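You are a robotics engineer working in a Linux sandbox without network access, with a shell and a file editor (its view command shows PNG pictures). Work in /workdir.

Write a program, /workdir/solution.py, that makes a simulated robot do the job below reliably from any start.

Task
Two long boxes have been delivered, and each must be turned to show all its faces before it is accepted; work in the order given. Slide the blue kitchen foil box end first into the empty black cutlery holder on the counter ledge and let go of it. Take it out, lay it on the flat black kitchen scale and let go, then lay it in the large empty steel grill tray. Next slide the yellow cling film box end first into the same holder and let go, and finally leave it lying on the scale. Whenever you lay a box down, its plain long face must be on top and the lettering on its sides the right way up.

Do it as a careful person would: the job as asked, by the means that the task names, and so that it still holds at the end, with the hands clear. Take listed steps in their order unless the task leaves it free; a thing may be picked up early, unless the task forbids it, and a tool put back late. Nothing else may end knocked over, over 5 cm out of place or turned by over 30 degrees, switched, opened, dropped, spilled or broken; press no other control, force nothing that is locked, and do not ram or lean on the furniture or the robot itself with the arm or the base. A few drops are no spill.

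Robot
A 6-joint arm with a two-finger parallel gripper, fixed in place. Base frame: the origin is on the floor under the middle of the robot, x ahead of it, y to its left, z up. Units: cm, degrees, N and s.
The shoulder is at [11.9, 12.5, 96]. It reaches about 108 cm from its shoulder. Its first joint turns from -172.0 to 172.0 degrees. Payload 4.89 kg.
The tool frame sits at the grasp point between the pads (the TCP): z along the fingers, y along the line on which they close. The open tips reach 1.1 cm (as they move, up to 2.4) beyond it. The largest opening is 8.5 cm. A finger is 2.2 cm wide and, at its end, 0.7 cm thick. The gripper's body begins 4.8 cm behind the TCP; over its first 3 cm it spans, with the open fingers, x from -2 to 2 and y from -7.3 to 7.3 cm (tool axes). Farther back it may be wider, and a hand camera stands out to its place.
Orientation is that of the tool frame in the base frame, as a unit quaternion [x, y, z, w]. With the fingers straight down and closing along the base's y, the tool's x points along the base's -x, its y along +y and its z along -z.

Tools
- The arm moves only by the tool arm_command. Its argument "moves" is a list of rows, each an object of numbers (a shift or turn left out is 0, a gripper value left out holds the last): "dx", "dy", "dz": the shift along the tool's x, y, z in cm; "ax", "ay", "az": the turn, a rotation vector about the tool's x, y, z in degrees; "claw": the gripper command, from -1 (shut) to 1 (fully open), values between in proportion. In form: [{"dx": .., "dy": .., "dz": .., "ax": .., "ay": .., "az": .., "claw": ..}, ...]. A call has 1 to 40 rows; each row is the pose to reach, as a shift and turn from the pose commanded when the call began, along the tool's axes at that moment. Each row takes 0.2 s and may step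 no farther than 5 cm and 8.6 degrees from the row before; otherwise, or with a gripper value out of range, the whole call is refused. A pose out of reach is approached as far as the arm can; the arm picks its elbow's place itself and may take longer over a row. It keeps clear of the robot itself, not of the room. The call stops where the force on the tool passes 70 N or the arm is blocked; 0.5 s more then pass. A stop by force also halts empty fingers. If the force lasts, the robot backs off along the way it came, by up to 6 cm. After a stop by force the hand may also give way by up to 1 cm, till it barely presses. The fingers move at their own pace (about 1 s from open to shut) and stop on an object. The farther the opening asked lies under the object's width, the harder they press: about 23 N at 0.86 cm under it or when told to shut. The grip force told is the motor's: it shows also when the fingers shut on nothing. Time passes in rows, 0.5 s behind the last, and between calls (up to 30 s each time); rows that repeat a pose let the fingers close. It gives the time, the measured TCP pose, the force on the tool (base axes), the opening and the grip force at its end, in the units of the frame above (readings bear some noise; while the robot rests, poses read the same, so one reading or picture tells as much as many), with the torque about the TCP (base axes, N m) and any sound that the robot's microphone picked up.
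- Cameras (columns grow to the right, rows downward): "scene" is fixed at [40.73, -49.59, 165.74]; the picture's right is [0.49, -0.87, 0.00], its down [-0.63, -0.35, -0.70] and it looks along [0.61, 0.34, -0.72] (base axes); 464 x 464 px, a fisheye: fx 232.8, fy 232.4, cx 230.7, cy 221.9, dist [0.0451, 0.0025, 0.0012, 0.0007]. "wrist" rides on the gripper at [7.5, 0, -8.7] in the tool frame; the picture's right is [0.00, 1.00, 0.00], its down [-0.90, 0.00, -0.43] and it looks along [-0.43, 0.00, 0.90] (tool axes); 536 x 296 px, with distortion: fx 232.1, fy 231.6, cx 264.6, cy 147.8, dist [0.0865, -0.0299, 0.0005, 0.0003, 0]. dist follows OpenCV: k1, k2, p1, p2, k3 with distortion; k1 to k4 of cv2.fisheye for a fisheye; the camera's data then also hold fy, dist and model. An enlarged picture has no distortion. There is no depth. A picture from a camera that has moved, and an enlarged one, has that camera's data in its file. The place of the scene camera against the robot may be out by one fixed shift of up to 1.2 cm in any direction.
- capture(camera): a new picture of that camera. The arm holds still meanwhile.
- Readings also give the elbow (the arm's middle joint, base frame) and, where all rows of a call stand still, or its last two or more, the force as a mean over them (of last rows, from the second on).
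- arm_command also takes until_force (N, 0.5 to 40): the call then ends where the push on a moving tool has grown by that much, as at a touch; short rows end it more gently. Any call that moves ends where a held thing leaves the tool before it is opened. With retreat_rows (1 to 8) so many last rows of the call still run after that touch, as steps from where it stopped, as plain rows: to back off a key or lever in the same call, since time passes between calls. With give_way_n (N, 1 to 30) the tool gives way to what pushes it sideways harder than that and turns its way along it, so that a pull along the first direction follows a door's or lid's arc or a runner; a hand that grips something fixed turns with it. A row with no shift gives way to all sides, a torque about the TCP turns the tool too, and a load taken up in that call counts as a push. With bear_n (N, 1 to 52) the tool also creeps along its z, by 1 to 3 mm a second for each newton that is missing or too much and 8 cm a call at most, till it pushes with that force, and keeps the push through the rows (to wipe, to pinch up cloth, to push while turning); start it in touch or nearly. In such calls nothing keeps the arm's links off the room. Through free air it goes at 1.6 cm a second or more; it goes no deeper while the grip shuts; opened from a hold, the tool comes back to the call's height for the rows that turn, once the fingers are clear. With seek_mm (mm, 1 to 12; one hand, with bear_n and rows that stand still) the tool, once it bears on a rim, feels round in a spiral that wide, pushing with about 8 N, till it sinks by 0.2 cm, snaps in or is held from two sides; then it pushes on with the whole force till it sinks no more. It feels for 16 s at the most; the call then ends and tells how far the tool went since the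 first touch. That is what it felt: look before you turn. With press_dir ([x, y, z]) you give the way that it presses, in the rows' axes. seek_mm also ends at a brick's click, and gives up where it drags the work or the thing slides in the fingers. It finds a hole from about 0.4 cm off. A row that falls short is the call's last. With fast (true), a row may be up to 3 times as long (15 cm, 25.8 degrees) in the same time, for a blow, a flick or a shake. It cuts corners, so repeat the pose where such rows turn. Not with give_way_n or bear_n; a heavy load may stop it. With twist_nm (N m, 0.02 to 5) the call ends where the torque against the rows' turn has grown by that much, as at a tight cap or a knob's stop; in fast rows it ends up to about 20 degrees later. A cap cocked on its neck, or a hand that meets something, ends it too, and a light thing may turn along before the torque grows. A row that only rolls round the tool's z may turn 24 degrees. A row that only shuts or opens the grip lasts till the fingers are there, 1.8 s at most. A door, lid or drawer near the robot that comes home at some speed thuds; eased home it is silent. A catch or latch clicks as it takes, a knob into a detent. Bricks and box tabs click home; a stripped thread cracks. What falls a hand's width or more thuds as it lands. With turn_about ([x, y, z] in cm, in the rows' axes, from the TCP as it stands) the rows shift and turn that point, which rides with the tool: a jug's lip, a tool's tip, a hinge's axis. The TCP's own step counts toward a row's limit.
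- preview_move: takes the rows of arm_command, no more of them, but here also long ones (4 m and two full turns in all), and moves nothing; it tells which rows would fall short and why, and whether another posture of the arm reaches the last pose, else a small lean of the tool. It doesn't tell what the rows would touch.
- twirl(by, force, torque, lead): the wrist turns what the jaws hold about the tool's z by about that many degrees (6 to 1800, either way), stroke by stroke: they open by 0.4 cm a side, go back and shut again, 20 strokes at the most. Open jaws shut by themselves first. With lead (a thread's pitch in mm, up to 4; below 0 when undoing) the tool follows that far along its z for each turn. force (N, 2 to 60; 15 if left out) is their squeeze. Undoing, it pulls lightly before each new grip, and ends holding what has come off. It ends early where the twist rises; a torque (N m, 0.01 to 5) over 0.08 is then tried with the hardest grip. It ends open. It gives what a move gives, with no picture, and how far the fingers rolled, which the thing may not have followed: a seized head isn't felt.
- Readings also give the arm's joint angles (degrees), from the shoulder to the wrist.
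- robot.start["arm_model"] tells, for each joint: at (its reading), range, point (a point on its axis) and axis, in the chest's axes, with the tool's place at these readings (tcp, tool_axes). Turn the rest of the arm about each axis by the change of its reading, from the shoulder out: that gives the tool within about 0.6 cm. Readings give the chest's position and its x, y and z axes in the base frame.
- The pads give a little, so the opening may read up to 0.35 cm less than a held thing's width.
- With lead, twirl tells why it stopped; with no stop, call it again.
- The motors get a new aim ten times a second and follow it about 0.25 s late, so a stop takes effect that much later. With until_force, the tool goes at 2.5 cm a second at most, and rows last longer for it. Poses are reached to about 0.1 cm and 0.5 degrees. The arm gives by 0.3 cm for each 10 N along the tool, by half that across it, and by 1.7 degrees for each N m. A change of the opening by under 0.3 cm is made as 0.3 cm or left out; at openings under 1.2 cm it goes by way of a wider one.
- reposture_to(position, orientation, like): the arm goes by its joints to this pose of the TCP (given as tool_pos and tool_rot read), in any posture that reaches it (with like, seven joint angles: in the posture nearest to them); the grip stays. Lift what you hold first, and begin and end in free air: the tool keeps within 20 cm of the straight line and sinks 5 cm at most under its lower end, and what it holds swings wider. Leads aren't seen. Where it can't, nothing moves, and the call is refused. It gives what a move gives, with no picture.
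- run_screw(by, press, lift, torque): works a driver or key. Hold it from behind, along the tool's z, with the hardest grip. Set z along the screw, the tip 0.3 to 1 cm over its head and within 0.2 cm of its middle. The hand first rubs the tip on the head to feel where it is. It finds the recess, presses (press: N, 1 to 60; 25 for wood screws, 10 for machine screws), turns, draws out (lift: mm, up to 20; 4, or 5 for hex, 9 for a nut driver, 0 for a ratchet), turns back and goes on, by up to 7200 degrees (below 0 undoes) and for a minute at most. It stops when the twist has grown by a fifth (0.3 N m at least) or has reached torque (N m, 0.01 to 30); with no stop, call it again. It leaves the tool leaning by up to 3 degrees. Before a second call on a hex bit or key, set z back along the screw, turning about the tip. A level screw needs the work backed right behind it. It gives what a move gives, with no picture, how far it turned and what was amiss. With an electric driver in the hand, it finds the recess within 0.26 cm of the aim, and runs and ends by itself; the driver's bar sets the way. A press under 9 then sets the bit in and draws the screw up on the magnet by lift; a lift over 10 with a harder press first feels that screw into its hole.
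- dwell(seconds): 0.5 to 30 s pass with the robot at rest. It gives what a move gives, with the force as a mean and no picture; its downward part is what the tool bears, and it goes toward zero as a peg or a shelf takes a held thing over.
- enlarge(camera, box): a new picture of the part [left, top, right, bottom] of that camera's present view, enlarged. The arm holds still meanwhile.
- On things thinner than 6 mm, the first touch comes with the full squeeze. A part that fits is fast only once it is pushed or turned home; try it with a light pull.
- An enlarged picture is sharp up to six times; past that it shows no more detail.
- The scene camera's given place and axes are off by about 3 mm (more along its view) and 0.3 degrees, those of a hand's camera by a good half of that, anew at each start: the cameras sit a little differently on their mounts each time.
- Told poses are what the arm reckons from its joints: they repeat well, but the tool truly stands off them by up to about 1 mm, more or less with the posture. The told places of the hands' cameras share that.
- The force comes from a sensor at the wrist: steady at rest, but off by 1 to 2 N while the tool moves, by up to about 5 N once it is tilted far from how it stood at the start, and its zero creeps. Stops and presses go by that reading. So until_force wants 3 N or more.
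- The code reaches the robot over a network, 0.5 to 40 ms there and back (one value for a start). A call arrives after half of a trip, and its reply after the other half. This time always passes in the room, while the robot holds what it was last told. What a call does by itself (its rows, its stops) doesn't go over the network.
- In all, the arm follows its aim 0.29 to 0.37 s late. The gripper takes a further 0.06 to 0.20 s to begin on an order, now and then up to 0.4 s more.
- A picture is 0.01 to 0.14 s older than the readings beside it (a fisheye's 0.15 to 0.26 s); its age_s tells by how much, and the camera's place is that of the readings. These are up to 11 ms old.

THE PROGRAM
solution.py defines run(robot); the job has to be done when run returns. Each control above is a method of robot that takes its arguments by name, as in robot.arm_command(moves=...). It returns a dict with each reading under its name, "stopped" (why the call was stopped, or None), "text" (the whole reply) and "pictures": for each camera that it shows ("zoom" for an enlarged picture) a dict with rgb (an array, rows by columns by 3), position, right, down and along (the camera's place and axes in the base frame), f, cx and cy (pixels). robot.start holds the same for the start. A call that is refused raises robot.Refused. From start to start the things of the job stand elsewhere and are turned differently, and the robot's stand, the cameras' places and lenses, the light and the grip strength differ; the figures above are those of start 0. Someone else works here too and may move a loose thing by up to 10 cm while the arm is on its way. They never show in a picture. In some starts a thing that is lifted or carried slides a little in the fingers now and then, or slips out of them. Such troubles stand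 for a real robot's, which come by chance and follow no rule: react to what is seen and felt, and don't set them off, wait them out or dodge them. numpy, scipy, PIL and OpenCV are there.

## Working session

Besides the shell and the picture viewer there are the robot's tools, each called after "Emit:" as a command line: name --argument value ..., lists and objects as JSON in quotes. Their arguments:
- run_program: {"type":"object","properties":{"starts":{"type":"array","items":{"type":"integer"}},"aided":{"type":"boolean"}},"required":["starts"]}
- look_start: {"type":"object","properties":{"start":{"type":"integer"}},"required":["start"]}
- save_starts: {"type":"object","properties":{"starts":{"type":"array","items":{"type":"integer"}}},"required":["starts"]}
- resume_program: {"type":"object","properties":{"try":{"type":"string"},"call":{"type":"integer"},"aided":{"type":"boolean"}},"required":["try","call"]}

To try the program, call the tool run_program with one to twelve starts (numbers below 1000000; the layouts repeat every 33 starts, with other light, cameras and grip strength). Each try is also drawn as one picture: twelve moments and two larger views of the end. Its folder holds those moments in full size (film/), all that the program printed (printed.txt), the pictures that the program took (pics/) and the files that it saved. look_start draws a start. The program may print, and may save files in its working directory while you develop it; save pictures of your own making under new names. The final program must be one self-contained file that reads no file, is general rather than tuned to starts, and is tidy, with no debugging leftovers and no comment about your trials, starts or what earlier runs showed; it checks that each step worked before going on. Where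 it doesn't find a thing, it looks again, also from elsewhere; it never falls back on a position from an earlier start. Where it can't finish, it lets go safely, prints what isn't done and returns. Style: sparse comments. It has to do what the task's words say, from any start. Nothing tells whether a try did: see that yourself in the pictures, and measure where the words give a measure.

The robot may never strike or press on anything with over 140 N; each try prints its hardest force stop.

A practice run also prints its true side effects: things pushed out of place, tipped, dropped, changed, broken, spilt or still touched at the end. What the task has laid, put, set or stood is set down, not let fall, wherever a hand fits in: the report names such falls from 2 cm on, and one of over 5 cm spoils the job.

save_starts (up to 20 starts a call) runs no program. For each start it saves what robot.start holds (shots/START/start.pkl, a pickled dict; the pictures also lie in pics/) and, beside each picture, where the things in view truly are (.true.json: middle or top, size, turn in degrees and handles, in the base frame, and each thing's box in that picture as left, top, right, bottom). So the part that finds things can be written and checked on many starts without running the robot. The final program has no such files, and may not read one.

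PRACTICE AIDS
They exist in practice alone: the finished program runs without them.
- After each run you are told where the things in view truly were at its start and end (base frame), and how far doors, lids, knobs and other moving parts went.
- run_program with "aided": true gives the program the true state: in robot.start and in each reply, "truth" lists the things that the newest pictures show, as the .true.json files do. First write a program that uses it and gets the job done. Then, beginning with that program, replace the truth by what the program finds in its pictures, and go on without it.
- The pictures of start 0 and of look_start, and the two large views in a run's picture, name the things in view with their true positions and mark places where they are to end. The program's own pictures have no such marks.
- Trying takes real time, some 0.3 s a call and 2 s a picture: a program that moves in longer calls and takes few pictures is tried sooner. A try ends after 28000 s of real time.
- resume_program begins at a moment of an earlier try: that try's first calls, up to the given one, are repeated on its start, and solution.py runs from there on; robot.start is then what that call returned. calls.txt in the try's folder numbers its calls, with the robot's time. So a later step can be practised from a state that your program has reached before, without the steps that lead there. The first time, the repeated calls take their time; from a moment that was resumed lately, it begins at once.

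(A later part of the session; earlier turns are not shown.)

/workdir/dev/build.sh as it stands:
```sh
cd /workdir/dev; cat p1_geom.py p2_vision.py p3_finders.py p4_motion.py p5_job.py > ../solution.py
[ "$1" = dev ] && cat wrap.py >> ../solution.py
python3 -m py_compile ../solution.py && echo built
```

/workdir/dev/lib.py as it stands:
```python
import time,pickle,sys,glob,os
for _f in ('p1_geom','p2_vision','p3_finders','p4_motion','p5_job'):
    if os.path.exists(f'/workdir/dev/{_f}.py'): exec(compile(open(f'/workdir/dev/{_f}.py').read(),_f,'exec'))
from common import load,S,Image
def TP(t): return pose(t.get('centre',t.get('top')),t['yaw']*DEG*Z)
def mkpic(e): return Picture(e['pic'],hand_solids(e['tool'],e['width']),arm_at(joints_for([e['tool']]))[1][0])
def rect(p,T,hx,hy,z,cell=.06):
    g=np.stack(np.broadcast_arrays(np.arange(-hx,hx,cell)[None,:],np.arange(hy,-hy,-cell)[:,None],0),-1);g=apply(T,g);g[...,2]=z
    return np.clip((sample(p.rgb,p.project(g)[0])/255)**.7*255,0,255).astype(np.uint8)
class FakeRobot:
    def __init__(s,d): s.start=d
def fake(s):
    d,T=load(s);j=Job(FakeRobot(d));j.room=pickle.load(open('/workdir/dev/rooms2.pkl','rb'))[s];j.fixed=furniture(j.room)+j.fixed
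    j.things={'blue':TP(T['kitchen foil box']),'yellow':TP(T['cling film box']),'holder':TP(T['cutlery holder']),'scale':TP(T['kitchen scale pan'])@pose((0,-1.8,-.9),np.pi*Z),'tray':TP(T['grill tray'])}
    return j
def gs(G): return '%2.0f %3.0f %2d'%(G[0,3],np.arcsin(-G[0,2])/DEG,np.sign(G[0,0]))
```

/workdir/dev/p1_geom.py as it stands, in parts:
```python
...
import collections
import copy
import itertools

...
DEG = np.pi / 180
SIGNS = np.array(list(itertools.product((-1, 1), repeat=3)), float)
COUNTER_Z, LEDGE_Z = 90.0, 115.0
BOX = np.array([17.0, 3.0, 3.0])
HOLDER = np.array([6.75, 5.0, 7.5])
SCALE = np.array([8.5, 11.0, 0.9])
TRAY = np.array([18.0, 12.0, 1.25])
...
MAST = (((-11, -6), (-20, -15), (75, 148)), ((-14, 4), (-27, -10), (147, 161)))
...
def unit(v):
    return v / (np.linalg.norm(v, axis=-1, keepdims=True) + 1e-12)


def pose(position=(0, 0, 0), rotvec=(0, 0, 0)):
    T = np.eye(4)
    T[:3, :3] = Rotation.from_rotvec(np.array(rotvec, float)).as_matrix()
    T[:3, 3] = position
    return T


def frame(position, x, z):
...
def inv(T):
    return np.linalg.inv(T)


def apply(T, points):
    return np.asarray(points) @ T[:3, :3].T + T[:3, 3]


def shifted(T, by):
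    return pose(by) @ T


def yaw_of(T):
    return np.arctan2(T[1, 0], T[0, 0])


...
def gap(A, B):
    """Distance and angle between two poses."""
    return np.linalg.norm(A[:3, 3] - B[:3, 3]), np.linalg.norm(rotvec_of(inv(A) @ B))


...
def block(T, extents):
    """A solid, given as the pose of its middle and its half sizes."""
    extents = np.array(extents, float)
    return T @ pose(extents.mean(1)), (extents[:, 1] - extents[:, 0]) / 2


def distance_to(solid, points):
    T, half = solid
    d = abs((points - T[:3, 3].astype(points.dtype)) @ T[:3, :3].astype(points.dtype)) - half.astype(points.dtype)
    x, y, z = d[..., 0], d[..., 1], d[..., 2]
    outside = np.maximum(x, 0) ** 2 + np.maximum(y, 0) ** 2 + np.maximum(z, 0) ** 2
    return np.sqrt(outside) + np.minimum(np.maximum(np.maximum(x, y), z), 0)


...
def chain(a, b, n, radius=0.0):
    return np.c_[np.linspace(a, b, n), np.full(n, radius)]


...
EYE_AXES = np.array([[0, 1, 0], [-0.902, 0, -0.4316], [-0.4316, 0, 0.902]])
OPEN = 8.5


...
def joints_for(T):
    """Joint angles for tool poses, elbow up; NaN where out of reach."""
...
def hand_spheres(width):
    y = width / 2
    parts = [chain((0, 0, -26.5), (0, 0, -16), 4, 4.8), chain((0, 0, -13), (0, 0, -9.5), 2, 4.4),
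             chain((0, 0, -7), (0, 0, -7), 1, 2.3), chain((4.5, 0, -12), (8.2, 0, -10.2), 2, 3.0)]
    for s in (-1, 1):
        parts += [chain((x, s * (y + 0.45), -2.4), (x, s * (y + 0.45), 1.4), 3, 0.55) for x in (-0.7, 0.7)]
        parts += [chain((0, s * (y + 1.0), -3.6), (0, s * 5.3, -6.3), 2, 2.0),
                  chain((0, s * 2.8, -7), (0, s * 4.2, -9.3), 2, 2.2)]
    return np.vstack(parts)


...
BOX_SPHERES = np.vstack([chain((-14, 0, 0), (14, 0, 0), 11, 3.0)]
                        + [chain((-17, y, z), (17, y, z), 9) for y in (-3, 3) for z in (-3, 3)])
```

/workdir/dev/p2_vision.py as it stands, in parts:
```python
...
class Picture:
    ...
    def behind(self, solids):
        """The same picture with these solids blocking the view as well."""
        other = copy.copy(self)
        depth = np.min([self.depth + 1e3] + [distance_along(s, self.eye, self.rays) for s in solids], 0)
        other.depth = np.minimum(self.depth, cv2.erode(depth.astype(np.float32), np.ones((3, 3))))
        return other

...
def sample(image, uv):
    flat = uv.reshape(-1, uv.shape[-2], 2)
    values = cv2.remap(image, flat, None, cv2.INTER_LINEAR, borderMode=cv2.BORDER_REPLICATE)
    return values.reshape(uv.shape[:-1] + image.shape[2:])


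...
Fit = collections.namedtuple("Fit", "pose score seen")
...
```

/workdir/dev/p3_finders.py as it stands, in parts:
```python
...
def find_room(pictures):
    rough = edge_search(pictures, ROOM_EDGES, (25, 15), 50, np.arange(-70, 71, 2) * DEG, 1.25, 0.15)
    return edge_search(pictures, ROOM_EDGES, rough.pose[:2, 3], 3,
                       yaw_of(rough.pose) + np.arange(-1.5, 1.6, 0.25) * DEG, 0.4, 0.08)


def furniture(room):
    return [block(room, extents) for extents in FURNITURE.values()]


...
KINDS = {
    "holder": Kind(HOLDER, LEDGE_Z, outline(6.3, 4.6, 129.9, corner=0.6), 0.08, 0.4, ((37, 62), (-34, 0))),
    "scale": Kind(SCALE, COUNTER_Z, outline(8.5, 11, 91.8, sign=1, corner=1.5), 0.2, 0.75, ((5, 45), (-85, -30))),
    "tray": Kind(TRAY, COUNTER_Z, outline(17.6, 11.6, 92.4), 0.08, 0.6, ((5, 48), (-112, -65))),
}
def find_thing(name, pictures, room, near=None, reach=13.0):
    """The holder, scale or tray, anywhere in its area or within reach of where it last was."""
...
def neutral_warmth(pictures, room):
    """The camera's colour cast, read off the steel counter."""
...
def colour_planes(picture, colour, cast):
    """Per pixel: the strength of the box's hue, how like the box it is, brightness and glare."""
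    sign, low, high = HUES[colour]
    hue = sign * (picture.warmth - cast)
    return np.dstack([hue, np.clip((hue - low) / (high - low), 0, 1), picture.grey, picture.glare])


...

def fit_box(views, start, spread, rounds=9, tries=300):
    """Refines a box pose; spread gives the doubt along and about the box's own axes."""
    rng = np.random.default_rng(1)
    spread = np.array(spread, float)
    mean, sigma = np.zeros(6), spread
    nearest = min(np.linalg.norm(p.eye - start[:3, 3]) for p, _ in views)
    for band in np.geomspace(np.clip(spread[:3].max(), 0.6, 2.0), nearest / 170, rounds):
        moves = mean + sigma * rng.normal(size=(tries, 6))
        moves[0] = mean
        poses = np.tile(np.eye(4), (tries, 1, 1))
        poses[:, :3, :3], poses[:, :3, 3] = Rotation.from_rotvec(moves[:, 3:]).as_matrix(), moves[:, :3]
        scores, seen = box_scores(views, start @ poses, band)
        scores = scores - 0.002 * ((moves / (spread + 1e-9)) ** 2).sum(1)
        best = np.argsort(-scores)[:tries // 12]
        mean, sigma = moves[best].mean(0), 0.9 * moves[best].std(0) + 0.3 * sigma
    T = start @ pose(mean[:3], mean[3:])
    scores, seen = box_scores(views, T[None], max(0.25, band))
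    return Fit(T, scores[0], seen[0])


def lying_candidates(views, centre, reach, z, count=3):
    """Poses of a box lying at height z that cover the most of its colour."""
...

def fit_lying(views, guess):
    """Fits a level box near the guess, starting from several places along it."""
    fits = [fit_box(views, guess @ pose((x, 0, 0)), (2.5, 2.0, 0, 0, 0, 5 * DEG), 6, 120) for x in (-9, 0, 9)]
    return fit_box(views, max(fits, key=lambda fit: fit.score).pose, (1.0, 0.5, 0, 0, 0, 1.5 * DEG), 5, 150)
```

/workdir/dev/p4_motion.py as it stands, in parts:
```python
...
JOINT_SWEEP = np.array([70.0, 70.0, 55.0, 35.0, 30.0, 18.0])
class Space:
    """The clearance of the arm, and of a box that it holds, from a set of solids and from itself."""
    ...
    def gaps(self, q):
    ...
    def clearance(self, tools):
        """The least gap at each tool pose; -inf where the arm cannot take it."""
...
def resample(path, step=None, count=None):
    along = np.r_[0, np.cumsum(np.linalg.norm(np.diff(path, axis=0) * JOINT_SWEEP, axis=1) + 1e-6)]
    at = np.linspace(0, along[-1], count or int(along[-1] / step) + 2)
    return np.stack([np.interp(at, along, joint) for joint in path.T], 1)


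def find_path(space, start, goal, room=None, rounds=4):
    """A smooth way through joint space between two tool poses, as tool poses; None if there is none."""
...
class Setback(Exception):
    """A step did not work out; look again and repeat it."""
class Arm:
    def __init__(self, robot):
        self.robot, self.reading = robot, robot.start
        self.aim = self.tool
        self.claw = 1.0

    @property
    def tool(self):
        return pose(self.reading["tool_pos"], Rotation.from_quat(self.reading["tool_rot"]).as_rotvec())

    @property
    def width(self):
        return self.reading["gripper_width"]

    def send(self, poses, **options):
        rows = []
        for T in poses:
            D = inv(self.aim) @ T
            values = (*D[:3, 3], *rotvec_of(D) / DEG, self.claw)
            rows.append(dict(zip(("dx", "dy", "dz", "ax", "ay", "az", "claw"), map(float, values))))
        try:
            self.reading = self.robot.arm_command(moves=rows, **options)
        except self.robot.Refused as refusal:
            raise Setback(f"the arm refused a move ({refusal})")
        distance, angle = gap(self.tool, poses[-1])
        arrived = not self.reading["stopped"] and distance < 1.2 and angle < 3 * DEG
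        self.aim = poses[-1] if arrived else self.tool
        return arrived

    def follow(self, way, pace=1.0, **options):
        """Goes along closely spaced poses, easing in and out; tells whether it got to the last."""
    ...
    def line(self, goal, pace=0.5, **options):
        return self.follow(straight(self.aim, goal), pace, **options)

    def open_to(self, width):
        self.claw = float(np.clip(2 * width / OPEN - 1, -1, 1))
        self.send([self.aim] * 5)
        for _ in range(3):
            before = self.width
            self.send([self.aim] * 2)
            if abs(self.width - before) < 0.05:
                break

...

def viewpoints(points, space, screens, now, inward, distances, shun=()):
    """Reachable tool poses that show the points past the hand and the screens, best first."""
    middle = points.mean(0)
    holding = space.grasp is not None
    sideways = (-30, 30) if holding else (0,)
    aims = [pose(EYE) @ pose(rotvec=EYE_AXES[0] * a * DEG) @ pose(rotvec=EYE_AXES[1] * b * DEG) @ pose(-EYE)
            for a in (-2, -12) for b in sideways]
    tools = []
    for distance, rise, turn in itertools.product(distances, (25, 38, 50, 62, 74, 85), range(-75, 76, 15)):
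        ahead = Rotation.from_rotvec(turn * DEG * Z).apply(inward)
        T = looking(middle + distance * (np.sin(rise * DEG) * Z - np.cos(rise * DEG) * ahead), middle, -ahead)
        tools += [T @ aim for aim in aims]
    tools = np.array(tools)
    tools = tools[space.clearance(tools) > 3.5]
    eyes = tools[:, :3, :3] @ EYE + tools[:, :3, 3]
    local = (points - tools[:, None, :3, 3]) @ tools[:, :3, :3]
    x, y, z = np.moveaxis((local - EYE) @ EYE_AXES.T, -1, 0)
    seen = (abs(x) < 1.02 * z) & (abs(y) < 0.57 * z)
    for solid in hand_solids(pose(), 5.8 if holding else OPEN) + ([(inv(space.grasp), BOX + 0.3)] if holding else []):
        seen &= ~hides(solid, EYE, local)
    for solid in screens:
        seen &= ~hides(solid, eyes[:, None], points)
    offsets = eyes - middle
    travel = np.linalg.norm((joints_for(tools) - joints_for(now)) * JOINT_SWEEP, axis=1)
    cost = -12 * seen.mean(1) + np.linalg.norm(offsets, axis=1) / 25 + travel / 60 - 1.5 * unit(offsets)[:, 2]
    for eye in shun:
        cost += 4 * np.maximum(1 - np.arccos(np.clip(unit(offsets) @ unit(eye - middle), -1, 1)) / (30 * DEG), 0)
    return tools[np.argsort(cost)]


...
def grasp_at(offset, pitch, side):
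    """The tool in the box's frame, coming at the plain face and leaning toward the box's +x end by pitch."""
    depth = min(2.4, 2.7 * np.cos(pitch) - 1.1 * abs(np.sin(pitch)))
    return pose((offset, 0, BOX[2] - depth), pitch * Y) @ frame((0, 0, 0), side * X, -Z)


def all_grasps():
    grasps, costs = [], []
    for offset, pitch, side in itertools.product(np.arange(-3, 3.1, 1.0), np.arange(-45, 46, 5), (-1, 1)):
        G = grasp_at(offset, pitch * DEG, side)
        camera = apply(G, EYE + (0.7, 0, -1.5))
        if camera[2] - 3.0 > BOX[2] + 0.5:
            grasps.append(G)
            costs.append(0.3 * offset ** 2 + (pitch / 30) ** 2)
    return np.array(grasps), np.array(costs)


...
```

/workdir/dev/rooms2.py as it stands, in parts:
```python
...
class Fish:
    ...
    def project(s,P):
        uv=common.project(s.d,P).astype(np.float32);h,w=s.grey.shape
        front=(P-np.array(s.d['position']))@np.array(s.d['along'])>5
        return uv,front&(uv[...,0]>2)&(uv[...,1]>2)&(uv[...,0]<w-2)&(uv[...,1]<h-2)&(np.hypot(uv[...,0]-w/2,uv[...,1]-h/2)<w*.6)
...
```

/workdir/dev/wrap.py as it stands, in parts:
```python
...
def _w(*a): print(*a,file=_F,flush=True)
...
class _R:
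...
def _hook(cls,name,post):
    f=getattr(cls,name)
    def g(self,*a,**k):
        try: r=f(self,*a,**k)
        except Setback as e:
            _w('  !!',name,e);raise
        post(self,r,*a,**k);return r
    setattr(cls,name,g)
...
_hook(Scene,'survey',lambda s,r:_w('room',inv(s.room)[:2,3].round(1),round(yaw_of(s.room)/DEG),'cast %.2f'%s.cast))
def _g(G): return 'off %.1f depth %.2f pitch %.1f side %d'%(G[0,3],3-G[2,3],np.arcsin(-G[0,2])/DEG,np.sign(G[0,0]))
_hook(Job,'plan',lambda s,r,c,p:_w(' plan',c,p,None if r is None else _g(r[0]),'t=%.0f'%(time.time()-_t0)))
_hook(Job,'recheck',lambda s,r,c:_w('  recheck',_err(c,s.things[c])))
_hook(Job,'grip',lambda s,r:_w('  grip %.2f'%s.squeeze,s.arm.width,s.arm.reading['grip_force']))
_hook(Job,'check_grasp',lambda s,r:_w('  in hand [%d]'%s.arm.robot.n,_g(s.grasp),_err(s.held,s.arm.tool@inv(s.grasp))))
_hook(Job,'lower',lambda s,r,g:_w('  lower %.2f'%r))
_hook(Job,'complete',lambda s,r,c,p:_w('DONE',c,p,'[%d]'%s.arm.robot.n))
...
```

View /workdir/dev/a.png

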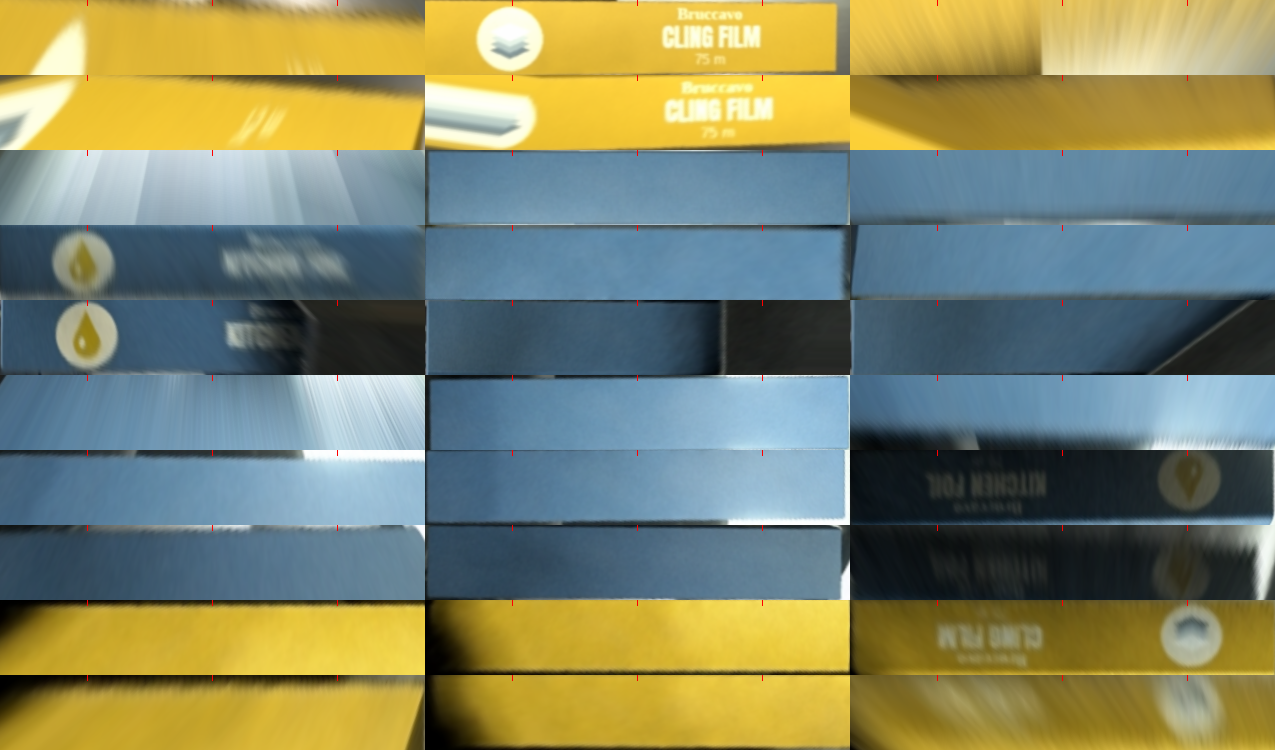

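```bash
cd /workdir/dev; python3 - <<'E'
s=open('p3_finders.py').read()
s=s.replace('''def fit_box(views, start, spread, rounds=9, tries=300):
    """Refines a box pose; spread gives the doubt along and about the box's own axes."""
    rng = np.random.default_rng(1)
    spread = np.array(spread, float)
''','''def fit_box(views, start, spread, rounds=8, tries=200, up=Z):
    """Refines a box pose; spread gives the doubt along and about its length, its width and up."""
    rng = np.random.default_rng(1)
    spread = np.array(spread, float)
    if abs(start[:3, 1] @ up) > abs(start[:3, 2] @ up):
        spread = spread[[0, 2, 1, 3, 5, 4]]
''')
s=s.replace('''def fit_lying(views, guess):''','''def best_of(fits):
    return max(fits, key=lambda fit: fit.score, default=Fit(None, 0, 0))


def fit_lying(views, guess):''').replace("max(fits, key=lambda fit: fit.score).pose, (1.0","best_of(fits).pose, (1.0")
s+='''

ROLLS = np.array([pose(rotvec=quarter * np.pi / 2 * X) for quarter in range(4)])
LOGO = np.array([(1.9 * np.cos(a), 3, 1.9 * np.sin(a)) for a in np.arange(10) * np.pi / 5]
                + [(x, 3, z) for x in (-3.8, 3.8) for z in (-1.5, 0, 1.5)]) + 10.2 * X


def roll_votes(views, box):
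    """Support for each of ROLLS from the round logos, which sit at the reader's left on the lettered faces."""
    logos = np.zeros((2, 4))
    for (picture, planes), end, quarter in itertools.product(views, range(2), range(4)):
        face = box @ ROLLS[quarter] @ pose(rotvec=end * np.pi * Z)
        points = apply(face, LOGO)
        uv, seen = picture.project(points)
        if seen.all() and unit(picture.eye - points[0]) @ face[:3, 1] > 0.3:
            hue = sample(planes, uv)[:, 0]
            around = min(np.median(hue[10:13]), np.median(hue[13:]))
            logos[end, quarter] += np.clip((around - np.median(hue[:10])) / (abs(around) + 0.25) * 2.5 - 0.5, 0, 1)
    return 2 * logos.sum(0) - logos.sum()
'''
open('p3_finders.py','w').write(s)

s=open('p4_motion.py').read()
i=s.index("def all_grasps")
s=s[:i]+'''def grasps_within(reach, step):
    """Grasps on the plain face that keep the camera off the box, and how much each is disliked."""
    found = [(grasp_at(offset, pitch * DEG, side), 0.3 * offset ** 2 + (pitch / 30) ** 2) for offset, pitch, side
             in itertools.product(np.arange(-reach, reach + 0.1, step), range(-45, 46, 5), (-1, 1))]
    return map(np.array, zip(*[(G, cost) for G, cost in found if apply(G, CAMERA)[2] > BOX[2] + 3.5]))


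def rake_at(offset, lean):
    """The open fingers, camera underneath, just behind the box's top edge at +y and leaning over it."""
    along, under = np.array([0, np.sin(lean), -np.cos(lean)]), np.array([0, -np.cos(lean), -np.sin(lean)])
    return frame((offset, BOX[1] + RAKE_GAP, BOX[2]) - 1.1 * under + 0.9 * along, under, along)


RAKE_GAP = 1.5
GRASPS, GRASP_COSTS = grasps_within(3, 1.0)
DRAGS, DRAG_COSTS = grasps_within(7.5, 1.5)
RAKES, RAKE_COSTS = map(np.array, zip(*[(rake_at(offset, lean * DEG), 0.05 * offset ** 2 + (lean / 40) ** 2)
                                        for offset in range(-10, 11, 2) for lean in range(25, 61, 5)]))
'''
s=s.replace('''        self.send([self.aim] * 5)
        for _ in range(3):
            before = self.width
            self.send([self.aim] * 2)
''','''        self.send([self.aim] * 3)
        for _ in range(4):
            before = self.width
            self.send([self.aim])
''')
open('p4_motion.py','w').write(s)
s=open('p1_geom.py').read()
s=s.replace("OPEN = 8.5\n","CAMERA = np.array([8.2, 0.0, -10.2])\nOPEN = 8.5\n").replace("chain((4.5, 0, -12), (8.2, 0, -10.2), 2, 3.0)","chain((4.5, 0, -12), CAMERA, 2, 3.0)")
open('p1_geom.py','w').write(s)
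E
cat > p5_job.py <<'E'


# ---------------------------------------------------------------- where a box can rest

HALF_SIZES = {"blue": BOX, "yellow": BOX, "holder": HOLDER, "scale": SCALE, "tray": TRAY}
PAN, TARE_BUTTON = np.array([0, -1.8, 0.9]), np.array([-5.4, 8.6, 1.2])
TRAY_FLOOR, HOLDER_FLOOR = -0.85, -7.1
OPEN_SPOT = np.array([15.0, -28.0, COUNTER_Z + BOX[2]])
HALF_TURN = pose(rotvec=np.pi * Z)


def upright(box):
    return abs(box[2, 0]) > 0.7


def resting_poses(place, T):
    """Box poses at a place that stands at T, each with a cost."""
    if place == "holder":
        return [(T @ pose((0, 0, HOLDER_FLOOR + BOX[0]), turn * DEG * Z) @ pose(rotvec=end * DEG * Y), 0)
                for turn in range(0, 360, 90) for end in (-90, 90)]
    if place == "tray":
        # The box is almost as long as the tray; it has the most play on the diagonal.
        return [(T @ pose((0, y, TRAY_FLOOR + BOX[2]), (end + turn) * DEG * Z), 0 if turn else 4 + abs(y) / 6)
                for end in (0, 180) for turn, y in ((-27, 0), (27, 0), (0, 0), (0, -3), (0, 3), (0, -6), (0, 6))]
    if place == "scale":
        boxes = [(pose(PAN + BOX[2] * Z, turn * DEG * Z), 2 * np.sin(turn * DEG) ** 2) for turn in range(0, 360, 15)]
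        return [(T @ box, cost) for box, cost in boxes if distance_to((box, BOX), TARE_BUTTON) > 3]
    return [(T @ pose((x, y, OPEN_SPOT[2]), turn * DEG * Z), abs(x - OPEN_SPOT[0]) / 10)
            for x in (9, 15, 21) for y in range(-98, -13, 7) for turn in range(0, 360, 30)]


def rests_at(box, place, T):
    """Whether the box is properly in or on a place that stands at T."""
    local = inv(T) @ box
    if place == "holder":
        return upright(box) and (abs(local[:2, 3]) < HOLDER[:2]).all()
    if place == "scale":
        return box[2, 2] > 0.9 and np.linalg.norm((local[:3, 3] - PAN)[:2]) < 3
    return box[2, 2] > 0.9 and (abs(apply(local, SIGNS * BOX)[:, :2]) < TRAY[:2] + 0.6).all()


def box_room(box, solids):
    centres = apply(box, BOX_SPHERES[:, :3])
    return min((distance_to(solid, centres) - BOX_SPHERES[:, 3]).min() for solid in solids)


def body_points(T, half):
    return apply(T, np.array(list(itertools.product((-1, -0.9, 0, 0.9, 1), (-1, 1), (-0.5, 1)))) * half)


def area_points(room, area, z):
    return apply(room, [(x, y, z) for x in np.linspace(*area[0], 4) for y in np.linspace(*area[1], 4)])


def backed_off(tools, distance):
    return tools @ pose((0, 0, -distance))


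def least_lift(box):
    return 2 * HOLDER[2] + 3.5 if upright(box) else 3.0


# ---------------------------------------------------------------- what the robot knows of the room

LEAST_SCORES = {"holder": 0.58, "scale": 0.25, "tray": 0.48, "blue": 0.3, "yellow": 0.3}


class Scene:
    def __init__(self, arm):
        self.arm, self.room, self.cast = arm, None, 0.0
        self.fixed = [block(pose(), extents) for extents in MAST]
        self.things, self.measured, self.fallen = {}, set(), set()
        self.held = self.grasp = None

    def solids(self, *without):
        """The counter, the ledge, and then all else."""
        return self.fixed + [(T, HALF_SIZES[name]) for name, T in self.things.items()
                             if name not in (*without, self.held)]

    def screens(self, subject):
        return self.solids(subject, "scale", "tray")[1:]

    def space(self):
        solids = self.solids()
        if self.room is not None and "holder" not in self.things:
            solids.append(block(self.room, (*KINDS["holder"].area, (LEDGE_Z, LEDGE_Z + 2 * HOLDER[2]))))
        return Space(solids, 2 * BOX[1], self.grasp) if self.held else Space(solids)

    def go(self, goal):
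        """Goes to the tool pose; False if there is no free way."""
        way = find_path(self.space(), self.arm.aim, goal, self.room)
        if way is not None and not self.arm.follow(way, 0.7 if self.held else 1.0):
            raise Setback("the arm was stopped on its way")
        return way is not None

    def views(self, colour, pictures):
        return [(picture, colour_planes(picture, colour, self.cast)) for picture in pictures]

    def picture(self, subject):
        picture = self.arm.picture().behind(self.screens(subject))
        if not self.held:
            return picture
        self.check_grasp(picture)
        return picture.behind([(self.arm.tool @ inv(self.grasp), BOX + 0.4)])

    def check_grasp(self, picture):
        """Measures how far the held box has sunk or tilted in the fingers."""
        if not self.arm.gripping:
            raise Setback("the box is no longer in the fingers")
        tool, views = self.arm.tool, self.views(self.held, [picture])
        box, spread = tool @ inv(self.grasp), (0, 0.05, 1.3, 0, 5 * DEG, 0)
        fit = fit_box(views, box, spread, up=tool[:3, 2])
        if fit.score < 0.5:
            swung = best_of(fit_box(views, tool @ pose(rotvec=a * DEG * Y) @ inv(self.grasp), spread, up=tool[:3, 2])
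                            for a in (-40, -20, 20, 40))
            fit = swung if swung.score > max(fit.score + 0.15, 0.5) else fit
        distance, angle = gap(box, fit.pose)
        if fit.score > 0.4 and (distance > 0.45 or angle > 1.5 * DEG):
            self.grasp = inv(fit.pose) @ tool

    def look(self, points, subject, earlier, screens=()):
        tools = viewpoints(points, self.space(), self.screens(subject) + list(screens), self.arm.aim,
                           self.room[:3, 0], [picture.eye for picture in earlier])
        if not any(self.go(tool) for tool in tools[:6]):
            raise Setback(f"there is no way to a view of the {subject}")
        return self.picture(subject)

    def survey(self):
        arm, pictures = self.arm, []
        start = arm.aim[:3, 3]
        if start[2] < 140:
            arm.line(shifted(arm.aim, (143 - start[2]) * Z), 1.0)
            arm.line(shifted(arm.aim, start * (1, 1, 0) * min(42 / np.hypot(*start[:2]) - 1, 0)), 1.0)
        order = -1 if np.arctan2(start[1], start[0]) > 10 * DEG else 1
        for turns in ((-35, 10, 55)[::order], (32, -12, -58)):
            for turn in turns:
                if self.go(pose(rotvec=turn * DEG * Z) @ frame((42, 0, 145), -X, -Z)):
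                    pictures.append(arm.picture())
            fit = find_room(pictures)
            if fit.score > 0.55:
                break
        else:
            raise Setback("the counter was not found")
        self.room, self.cast = fit.pose, neutral_warmth(pictures, fit.pose)
        self.fixed = furniture(self.room) + self.fixed
        pictures = [picture.behind(self.fixed[1:]) for picture in pictures]
        for name in ("blue", "yellow", "scale", "tray"):
            fit = self.find(name, pictures, None)
            if fit.score > LEAST_SCORES[name]:
                self.things[name] = fit.pose

    def level(self, box):
        """A box lying like this one, at the height of what is under its middle."""
        floor = COUNTER_Z
        for name, top in (("scale", PAN[2]), ("tray", TRAY_FLOOR)):
            if name in self.things and (abs(apply(inv(self.things[name]), box[:3, 3])) < HALF_SIZES[name])[:2].all():
                floor = self.things[name][2, 3] + top
        return pose((*box[:2, 3], floor + BOX[2]), yaw_of(box) * Z)

    def find(self, name, pictures, guess):
        if name in KINDS:
            return find_thing(name, pictures, self.room, guess)
        views = self.views(name, pictures)
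        if guess is not None and upright(guess):
            rough = best_of(fit_box(views, guess, (0, doubt, doubt, 4 * doubt * DEG, 0, 0)) for doubt in (1, 5))
            return fit_box(views, rough.pose, (0, 0.4, 0.4, 2 * DEG, 0.5 * DEG, 0.5 * DEG))
        centre, reach = (apply(self.room, (25, -55, 0)), 60) if guess is None else (guess[:3, 3], 14)
        starts = lying_candidates(views, centre, reach, COUNTER_Z + BOX[2] + 1) + ([] if guess is None else [guess])
        fit = best_of(fit_lying(views, self.level(T)) for T in starts)
        if guess is None:
            return fit
        alike = [fit.pose @ end @ roll for end in (pose(), HALF_TURN) for roll in ROLLS]
        return fit._replace(pose=min(alike, key=lambda T: gap(T, guess)[1]))

    def locate(self, name):
        """Looks until a view confirms where the thing is; searches its whole area when it is not there."""
        guess, pictures = self.things.get(name), []
        areas = itertools.cycle([(KINDS[name].area, KINDS[name].base + KINDS[name].half[2])] if name in KINDS else
                                [(((0, 55), (y - 45, y)), COUNTER_Z + BOX[2]) for y in (0, -38, -75)])
        for _ in range(8):
            points = area_points(self.room, *next(areas)) if guess is None else body_points(guess, HALF_SIZES[name])
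            pictures.append(self.look(points, name, pictures[-3:]))
            fit = self.find(name, pictures[-2:], guess)
            if fit.score < LEAST_SCORES[name]:
                self.measured.discard(name)
                guess = guess if len(pictures) == 1 else None
                continue
            distance, angle = (np.inf, 0) if guess is None else gap(guess, fit.pose)
            if len(pictures) == 1 and name in self.measured and distance < 0.7 and angle < 2 * DEG:
                return
            guess = self.things[name] = fit.pose
            if len(pictures) > 1 and distance < 1.5 and angle < 4 * DEG:
                if name not in KINDS:
                    self.read_faces(name, pictures[-2:])
                self.measured.add(name)
                return
        raise Setback(f"the {name} was not found")

    def read_faces(self, colour, pictures):
        """Tells from the logos where the plain face is; after a fall it looks until it has seen one."""
        box = self.things[colour]
        for _ in range(3):
            votes = roll_votes(self.views(colour, pictures), box)
            if votes.max() > 0.6 or colour not in self.fallen:
                break
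            sides = apply(self.level(box), [(x, y, 0) for x in (-14, -7, 7, 14) for y in (-3, 3)])
            pictures.append(self.look(sides, colour, pictures, [(box, BOX)]))
        if votes.max() > 0.6:
            self.things[colour] = box @ ROLLS[votes.argmax()]
        self.fallen.discard(colour)


# ---------------------------------------------------------------- choosing grasps

def handling_costs(scene, colour, box, grasps):
    """How awkward each grasp is for taking up or putting down the box at this pose."""
    space = Space(scene.solids(colour, "tray"))
    tools, lift = box @ grasps, least_lift(box) * Z
    needed = space.clearance([tools, backed_off(tools, 6.5), shifted(tools, lift), shifted(tools, lift / 2)]).min(0)
    costs = np.where(needed > 0.8, 4 * np.maximum(1.5 - needed, 0), np.inf)
    fine = np.isfinite(costs)
    wanted = space.clearance([backed_off(tools[fine], 13), shifted(tools[fine], lift + 4 * Z)])
    costs[fine] += 0.4 * np.clip(4 - wanted, 0, 5).sum(0)
    return costs


def plan_move(scene, colour, box, place):
    """The best grasp and resting pose that take the box to the place; None if there are none."""
    if scene.held:
        grasps, costs, starts = scene.grasp[None], np.zeros(1), scene.arm.aim[None]
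    else:
        faces = ROLLS if place == "holder" else ROLLS[:1]
        grasps = np.concatenate([roll @ GRASPS for roll in faces])
        costs = np.tile(GRASP_COSTS, len(faces)) + handling_costs(scene, colour, box, grasps)
        keep = np.argsort(costs)[:min(np.isfinite(costs).sum(), 20 if place == "counter" else 200)]
        grasps, costs, starts = grasps[keep], costs[keep], box @ grasps[keep]
    best, least = None, np.inf
    for goal, cost in resting_poses(place, scene.things.get(place, scene.room)):
        room = box_room(goal, scene.solids(colour, place)[2:])
        if room < 1 or not len(grasps):
            continue
        if place == "holder":
            # It should stand with its plain face, or else with a face next to that, within reach.
            cost += min(penalty for roll, penalty in zip(ROLLS, (0, 30, 60, 30))
                        if penalty == 60 or np.isfinite(handling_costs(scene, colour, goal @ roll, GRASPS[::3])).any())
        travel = np.linalg.norm((joints_for(goal @ grasps) - joints_for(starts)) * JOINT_SWEEP, axis=1)
        total = costs + cost + max(3.5 - room, 0) + handling_costs(scene, colour, goal, grasps) + np.nan_to_num(travel) / 80
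        if total.min() < least:
            best, least = (grasps[total.argmin()], goal), total.min()
    return best


def plan_slide(scene, colour, place):
    """A hold, a shift along the counter and whether to grip, that bring a hemmed-in box into the open."""
    box, space = scene.things[colour], Space(scene.solids(colour))
    level, others = scene.level(box), scene.solids(colour)[2:]
    best, least = None, np.inf
    for turn, length in itertools.product(range(0, 360, 45), (5, 9, 13)):
        shift = length * (level @ pose(rotvec=turn * DEG * Z))[:3, 0]
        end = apply(inv(scene.room), level[:3, 3] + shift)
        room = min(box_room(shifted(level, shift * t), others) for t in (0.25, 0.5, 0.75, 1))
        if end[0] < min(8, apply(inv(scene.room), level[:3, 3])[0] - 0.5) or room < min(box_room(level, others), 1) - 0.3:
            continue
        cost = np.linalg.norm(end - OPEN_SPOT) / 3 + length / 8
        cost += 8 * (plan_move(scene, colour, shifted(box, shift), place) is None)
        holds = [(level @ DRAGS, DRAG_COSTS / 3, shift, True)]
        if turn in (90, 270):
            rakes = (level @ HALF_TURN if turn == 90 else level) @ RAKES
            holds.append((rakes, RAKE_COSTS + 1, shift * (1 + RAKE_GAP / length), False))
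        for tools, costs, stroke, grip in holds:
            ends = shifted(tools, stroke)
            free = space.clearance([tools, backed_off(tools, 6.5), shifted(tools, stroke / 2), ends,
                                    backed_off(ends, 6.5)]).min(0)
            total = cost + costs + np.where(free > 0.4, 4 * np.maximum(1.5 - free, 0), np.inf)
            if total.min() < least:
                best, least = (inv(box) @ tools[total.argmin()], stroke, grip), total.min()
    return best


def free_run(space, tool, direction, longest):
    """The tool pose as far along the direction as there is good room."""
    way = np.array([shifted(tool, direction * d) for d in np.arange(0.5, longest + 0.1, 0.5)])
    room = space.clearance(way)
    tight = room < np.minimum(np.maximum.accumulate(room) - 0.3, 2.5)
    return way[max(np.argmax(tight) - 1, 0) if tight.any() else -1]


# ---------------------------------------------------------------- handling the boxes

class Job(Scene):
    def __init__(self, robot):
        super().__init__(Arm(robot))
        self.squeeze, self.put_at = 5.3, {}

    def stand_off(self, colour, tool):
        return free_run(Space(self.solids(colour, "tray")), backed_off(tool, 6), -tool[:3, 2], 7)

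    def raised(self, box):
        return free_run(Space(self.solids()), shifted(box @ self.grasp, (least_lift(box) - 0.5) * Z), Z, 4.5)

    def recheck(self, colour):
        """Looks at the box once more from just before it."""
        box, picture = self.things[colour], self.picture(colour)
        views = self.views(colour, [picture])
        if upright(box):
            close = fit_box(views, box, (0, 0.4, 0.4, 1.5 * DEG, 0.5 * DEG, 0.5 * DEG))
        else:
            close = fit_box(views, box, (0, 0.4, 0, 0, 0, DEG))
            askew = fit_box(views, box, (0, 0.5, 1, 0, 3 * DEG, DEG))
            close = askew if askew.score > max(close.score + 0.06, 0.5) else close
        wide = self.find(colour, [picture], box)
        distance, angle = gap(box, wide.pose)
        if close.score < 0.15 or wide.score > close.score + 0.06 and (distance > 1.2 or angle > 4 * DEG):
            raise Setback(f"the {colour} box has moved")
        if close.score > 0.45:
            self.things[colour] = close.pose

    def reach_for(self, colour, hold):
        self.measured.discard(colour)
        self.put_at.pop(colour, None)
        if not self.go(self.stand_off(colour, self.things[colour] @ hold)):
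            raise Setback(f"there is no way to the {colour} box")
        self.recheck(colour)
        tool = self.things[colour] @ hold
        if not (self.arm.line(backed_off(tool, 5.5)) and self.arm.line(tool, 0.08, until_force=6)):
            raise Setback(f"the hand met something on its way to the {colour} box")

    def grip(self):
        """Shuts the fingers firmly enough to carry the box, but not so hard as to dent it."""
        arm = self.arm
        arm.open_to(self.squeeze)
        for _ in range(2):
            if not arm.gripping:
                raise Setback("the fingers shut on nothing")
            force = arm.reading["grip_force"]
            wanted = max(5.0, arm.width - (arm.width - self.squeeze) * 23 / force)
            if abs(force - 23) < 3 or abs(wanted - self.squeeze) < 0.05:
                return
            if wanted > self.squeeze - 0.29:
                arm.open_to(arm.width + 0.4)
            self.squeeze = wanted
            arm.open_to(wanted)

    def let_go(self, colour):
        self.arm.open_to(OPEN)
        self.held = self.grasp = None
        self.arm.line(self.stand_off(colour, self.arm.aim), 0.4)

    def slide(self, colour, place):
        plan = plan_slide(self, colour, place)
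        if plan is None:
            raise Setback(f"the {colour} box is out of reach")
        hold, stroke, grip = plan
        self.reach_for(colour, hold)
        if grip:
            self.grip()
        before = self.arm.tool
        self.arm.line(shifted(self.arm.aim, stroke), 0.12, until_force=20)
        moved = (self.arm.tool - before)[:3, 3] * (1, 1, 0)
        self.things[colour] = shifted(self.things[colour], moved - unit(moved) * RAKE_GAP * (not grip))
        self.let_go(colour)

    def pick(self, colour, grasp):
        self.reach_for(colour, grasp)
        self.grip()
        box = self.things[colour]
        self.held, self.grasp = colour, inv(box) @ self.arm.tool
        self.lift(box)
        self.picture(colour)
        distance, angle = gap(grasp, self.grasp)
        if not upright(box) and (distance > 1.2 or angle > 8 * DEG):
            self.put(None, box)
            raise Setback("the box shifted in the fingers and was put back")

    def lift(self, box):
        if not self.arm.line(self.raised(box), 0.3):
            raise Setback("the box could not be lifted")

    def lower(self, goal):
        """Lowers the box until it meets something; False if it meets nothing."""
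        arm, last = self.arm, np.inf
        for height, pace in ((2.5, 0.12), (-1.5, 0.05)):
            while not arm.line(shifted(goal, height * Z), pace, until_force=5):
                above = arm.tool[2, 3] - goal[2, 3]
                if above < 0.45 or above > last - 0.4 or not arm.gripping:
                    return True
                last = above
        return False

    def put(self, place, goal):
        arm, colour = self.arm, self.held
        if place is not None:
            if not self.go(self.raised(goal)):
                raise Setback(f"there is no way to the {place}")
            self.picture(colour)
        arm.line(self.raised(goal))
        touched = self.lower(goal @ self.grasp)
        self.picture(colour)
        box = arm.tool @ inv(self.grasp)
        above, tilted = box[2, 3] - goal[2, 3], place == "tray" and abs(box[2, 0]) > 2.3 * DEG
        if place and (not touched or tilted or above > {"holder": 8, "counter": 4}.get(place, 0.65)):
            if tilted:
                # The high end is on the rim, so the box reaches farther that way than was thought.
                self.grasp = pose((-0.7 * np.sign(box[2, 0]), 0, 0)) @ self.grasp
            self.measured.discard(place)
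            self.lift(goal)
            raise Setback(f"the box did not seat at the {place}")
        self.things[colour], self.put_at[colour] = shifted(box, -above * Z), place
        self.let_go(colour)

    def deliver(self, place):
        """Takes the held box to the place; False if its grasp does not allow that."""
        if place in KINDS:
            self.locate(place)
        plan = plan_move(self, self.held, None, place)
        if plan is not None:
            self.put(place, plan[1])
        return plan is not None

    def set_aside(self):
        colour, origin = self.held, self.things[self.held]
        if not self.deliver("counter") and self.go(self.raised(origin)):
            self.put(None, origin)
        self.measured.discard(colour)

    def advance(self, colour, place):
        """Makes the next move that brings the box nearer to resting at the place."""
        box = self.things[colour]
        by_way_of = "holder" if box[2, 2] < 0.7 else place
        for target in dict.fromkeys((place, by_way_of)):
            if target not in self.measured:
                self.locate(target)
            plan = plan_move(self, colour, box, target)
            if plan is not None:
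                self.pick(colour, plan[0])
                self.deliver(target)
                return
        plan = plan_move(self, colour, box, "counter") if upright(box) or self.level(box)[2, 3] > OPEN_SPOT[2] else None
        if plan is None:
            self.slide(colour, by_way_of)
        else:
            self.pick(colour, plan[0])
            self.set_aside()

    def done(self, colour, place):
        for name in HALF_SIZES:
            if name not in self.things:
                self.locate(name)
        if colour not in self.measured:
            self.locate(colour)
        if self.put_at.get(colour) != place:
            return False
        if not rests_at(self.things[colour], place, self.things[place]):
            self.locate(place)
        return rests_at(self.things[colour], place, self.things[place])

    def recover(self, colour):
        if self.held and self.arm.gripping:
            return
        if self.held:
            self.things[colour] = self.level(self.arm.tool @ inv(self.grasp))
            self.fallen.add(colour)
        self.measured.discard(colour)
        self.let_go(colour)

    def complete(self, colour, place):
        misses = 0
        for _ in range(14):
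            try:
                if self.held:
                    misses += 1
                    if misses % 3 == 0 or not self.deliver(place):
                        self.set_aside()
                elif self.done(colour, place):
                    return
                else:
                    self.advance(colour, place)
            except Setback as setback:
                print(f"{colour} box to the {place}: {setback}")
                self.recover(colour)
        raise Setback("too many setbacks")


STEPS = (("blue", "holder"), ("blue", "scale"), ("blue", "tray"), ("yellow", "holder"), ("yellow", "scale"))


def run(robot):
    job, steps = Job(robot), list(STEPS)
    try:
        job.survey()
        while steps:
            job.complete(*steps[0])
            steps.pop(0)
        steps = [("blue", "tray")]
        job.measured.discard("blue")
        job.complete(*steps[0])
    except Setback as setback:
        print(f"Giving up: {setback}. Not done: " + ", ".join(f"{colour} box to the {place}" for colour, place in steps))
        with contextlib.suppress(Setback):
            if job.held:
                job.set_aside()
E
python3 - <<'E'
s=open('p1_geom.py').read().replace("import copy\n","import contextlib\nimport copy\n");open('p1_geom.py','w').write(s)
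s=open('p4_motion.py').read()
s=s.replace("now, inward, distances, shun=()):","now, inward, shun):").replace("itertools.product(distances, (25","itertools.product((28, 36, 44, 52), (25")
s=s.replace('''    def send(self''','''    @property
    def gripping(self):
        return self.reading["grip_force"] > 6 and self.width > 5.2

    def send(self''')
open('p4_motion.py','w').write(s)
s=open('wrap.py').read()
s=s.replace("""_hook(Job,'plan',lambda s,r,c,p:_w(' plan',c,p,None if r is None else _g(r[0]),'t=%.0f'%(time.time()-_t0)))""","""_hook(Job,'pick',lambda s,r,c,G:_w(' picked',c,_g(G),'t=%.0f'%(time.time()-_t0)))
_hook(Job,'slide',lambda s,r,c,p:_w(' slid',c))
_hook(Job,'put',lambda s,r,p,g:_w(' put',p,'yaw',round((yaw_of(inv(s.things.get(p,s.room))@g)/DEG+90)%180-90)))
_hook(Scene,'read_faces',lambda s,r,c,p:_w('  faces',roll_votes(s.views(c,p),s.things[c]).round(1),'up %.1f'%s.things[c][2,2]))
_ps=plan_slide
def plan_slide(s,c,p):
    r=_ps(s,c,p);_w(' plan_slide',None if r is None else (r[0][:3,3].round(1),r[0][:3,2].round(2),r[1].round(1),r[2]));return r""")
s=s.replace("_hook(Job,'check_grasp',lambda s,r:","_hook(Scene,'check_grasp',lambda s,r,p:").replace("_w('  lower %.2f'%r)","_w('  lower',r,'%.2f'%(s.arm.tool-g)[2,3])")
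s=s.replace("3-G[2,3]","3-max(abs(G[2,3]),abs(G[1,3]))")
open('wrap.py','w').write(s)
E
cat > t9.py <<'E'
from lib import *
for s in S:
    j=fake(s);out=[];t=time.time()
    for c,p in STEPS:
        r=plan_move(j,c,j.things[c],p);pre=''
        for k in range(3):
            if r is not None: break
            sl=plan_slide(j,c,p)
            if sl is None: break
            pre+='%s(%.0f,%.0f,%.0f) '%('drag' if sl[2] else 'rake',sl[0][0,3],np.arccos(-sl[0][2,2])/DEG,np.linalg.norm(sl[1]))
            if find_path(j.space(),pose()@frame((42,0,145),-X,-Z),j.stand_off(c,j.things[c]@sl[0]),j.room) is None: pre+='NOPATH '
            j.things[c]=shifted(j.things[c],sl[1]-unit(sl[1])*RAKE_GAP*(not sl[2]));r=plan_move(j,c,j.things[c],p)
        if r is None: out.append('**NONE***');break
        if pre or p=='tray': out.append(pre+gs(r[0])+(' %3.0f'%((yaw_of(inv(j.things[p])@r[1])/DEG+90)%180-90) if p!='holder' else ''))
        a=j.stand_off(c,j.things[c]@r[0])
        if find_path(j.space(),frame((42,0,145),-X,-Z),a,j.room) is None: out.append('NOPATH pick '+c+p)
        j.held,j.grasp=c,r[0]
        if find_path(j.space(),j.raised(j.things[c]),j.raised(r[1]),j.room) is None: out.append('NOPATH carry '+c+p)
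        j.held=j.grasp=None
        j.things[c]=r[1]
    print('%2d'%s,' | '.join(out),round(time.time()-t,1))
E
python3 t9.py; bash build.sh dev
```

```text
 0 NOPATH carry bluescale |  0  -5 -1  27 | drag(0,25,13) -1 -30  1 | NOPATH carry yellowscale 10.2
 1 NOPATH carry bluescale |  0   5  1 -27 | rake(0,40,11)  1  10 -1 | NOPATH carry yellowscale 11.0
 2 NOPATH carry bluescale |  0  -5 -1 -27 | NOPATH carry yellowholder | NOPATH carry yellowscale 9.9
 3 NOPATH carry bluescale |  1  15  1 -27 | NOPATH carry yellowscale 8.5
 5 NOPATH carry bluescale |  0   5  1 -27 | NOPATH carry yellowscale 6.4
 6 NOPATH carry bluescale |  0  -0 -1 -27 | NOPATH carry yellowholder | NOPATH carry yellowscale 8.3
 7 NOPATH carry bluescale |  0  -0  1 -27 | NOPATH carry yellowscale 5.8
 8 NOPATH carry bluescale |  0  -5 -1 -27 | NOPATH carry yellowscale 5.1
 9 NOPATH carry bluescale |  0 -10 -1 -27 | rake(2,40,15) -1  -5  1 | NOPATH carry yellowholder | NOPATH carry yellowscale 9.9
10 NOPATH carry bluescale |  0  -0  1 -27 | NOPATH carry yellowholder | NOPATH carry yellowscale 7.8
11 NOPATH carry bluescale |  0 -10 -1  27 | NOPATH carry yellowscale 6.9
12 NOPATH carry bluescale |  1  15  1 -27 | drag(-2,20,13)  1  -0 -1 | NOPATH carry yellowholder | NOPATH carry yellowscale 10.9
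13  0  -5 -1 -27 | NOPATH carry yellowholder | NOPATH carry yellowscale 8.7
14 -1  -5 -1  27 | rake(-0,35,14)  1  15 -1 7.4
15 NOPATH carry bluescale |  0  -5 -1 -27 | NOPATH carry yellowscale 6.5
16 NOPATH carry bluescale | -2 -25 -1  27 | drag(0,20,13) -1  -5  1 | NOPATH carry yellowholder | NOPATH carry yellowscale 11.6
17 NOPATH carry bluescale |  0 -10  1   0 | NOPATH carry yellowscale 6.4
18 NOPATH carry bluescale |  0  10  1 -27 | NOPATH carry yellowscale 5.8
19 NOPATH carry bluescale |  0   5 -1   0 | NOPATH carry yellowholder | NOPATH carry yellowscale 10.0
20 NOPATH carry blueholder |  1  25  1  27 | rake(-0,60,14)  1  20  1 9.8
21 NOPATH carry bluescale |  0  -0  1  27 | rake(0,35,10) -1  -5  1 | NOPATH carry yellowscale 9.7
22 NOPATH carry bluescale |  0  -5 -1  27 | drag(2,25,13) -1  -5  1 | NOPATH carry yellowscale 13.1
23 NOPATH carry blueholder | NOPATH carry bluescale |  0  -0 -1  27 | drag(3,25,13)  1  20  1 | NOPATH carry yellowscale 17.9
24 drag(-4,0,5) -1 -10  1 | NOPATH carry bluescale |  0  -5 -1  27 | NOPATH carry yellowholder | NOPATH carry yellowscale 8.4
25 NOPATH carry blueholder | NOPATH carry bluescale |  0  -0  1  27 | rake(0,50,15)  1   5 -1 | NOPATH carry yellowscale 12.2
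26 NOPATH carry bluescale |  0  10  1 -27 | NOPATH carry yellowscale 9.0
27 NOPATH carry blueholder | NOPATH carry bluescale |  0  20  1 -27 | rake(0,60,14) -1 -25  1 | NOPATH carry yellowscale 12.9
28 NOPATH carry bluescale | -1  30 -1   0 | NOPATH carry yellowscale 9.8
29 NOPATH carry bluescale | -1 -20 -1 -27 | NOPATH carry yellowscale 6.7
30 NOPATH carry bluescale |  0  -5 -1 -27 | drag(0,10,13) -1 -10  1 | NOPATH carry yellowholder | NOPATH carry yellowscale 13.6
31 NOPATH carry bluescale |  0 -20  1 -27 | rake(0,30,14)  1   5 -1 | NOPATH carry yellowscale 11.1
32 NOPATH carry bluescale |  0  10 -1  27 | NOPATH carry yellowscale 8.3
built
```

```bash
cd /workdir/dev; cat > t13.py <<'E'
from lib import *
import lib
j=fake(0);c='blue'
r=plan_move(j,c,j.things[c],'holder');j.things[c]=r[1]
r=plan_move(j,c,j.things[c],'scale');j.held,j.grasp=c,r[0]
a,b=j.raised(j.things[c]),j.raised(r[1]);sp=j.space();e=joints_for([a,b]);print(a[:3,3],b[:3,3],(e/DEG).round(),sp.gaps(e)[0].min(1))
om=minimize
def mm(f,x,**k):
    r=om(f,x,**k);p=resample(np.vstack([e[0],r.x.reshape(-1,6)/JOINT_SWEEP,e[1]]),step=1.);g=sp.gaps(p)[0];print(f(x)[0].round(),r.fun.round(),r.nit,len(x)//6,r.message,g.min().round(1),np.unravel_index(g.argmin(),g.shape),len(p));return r
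lib.minimize=mm
find_path(sp,a,b,j.room)
E
python3 t13.py
```

```text
[ 46.6         66.48038476 155.9       ] [ 59.1193398   21.79465837 102.4       ] [[ 44.  19.  50. 148.  74.  -3.]
 [ 11.  16.  87.  95.  95. -32.]] [6.76240959 4.86002999]
1441.0 754.0 56 21 CONVERGENCE: RELATIVE REDUCTION OF F <= FACTR*EPSMCH 0.7 (np.int64(65), np.int64(87)) 89
1864.0 727.0 59 21 CONVERGENCE: RELATIVE REDUCTION OF F <= FACTR*EPSMCH 0.6 (np.int64(65), np.int64(87)) 88
1551.0 753.0 53 21 CONVERGENCE: RELATIVE REDUCTION OF F <= FACTR*EPSMCH 0.8 (np.int64(65), np.int64(87)) 89
1446.0 753.0 58 21 CONVERGENCE: RELATIVE REDUCTION OF F <= FACTR*EPSMCH 0.7 (np.int64(65), np.int64(87)) 89
```

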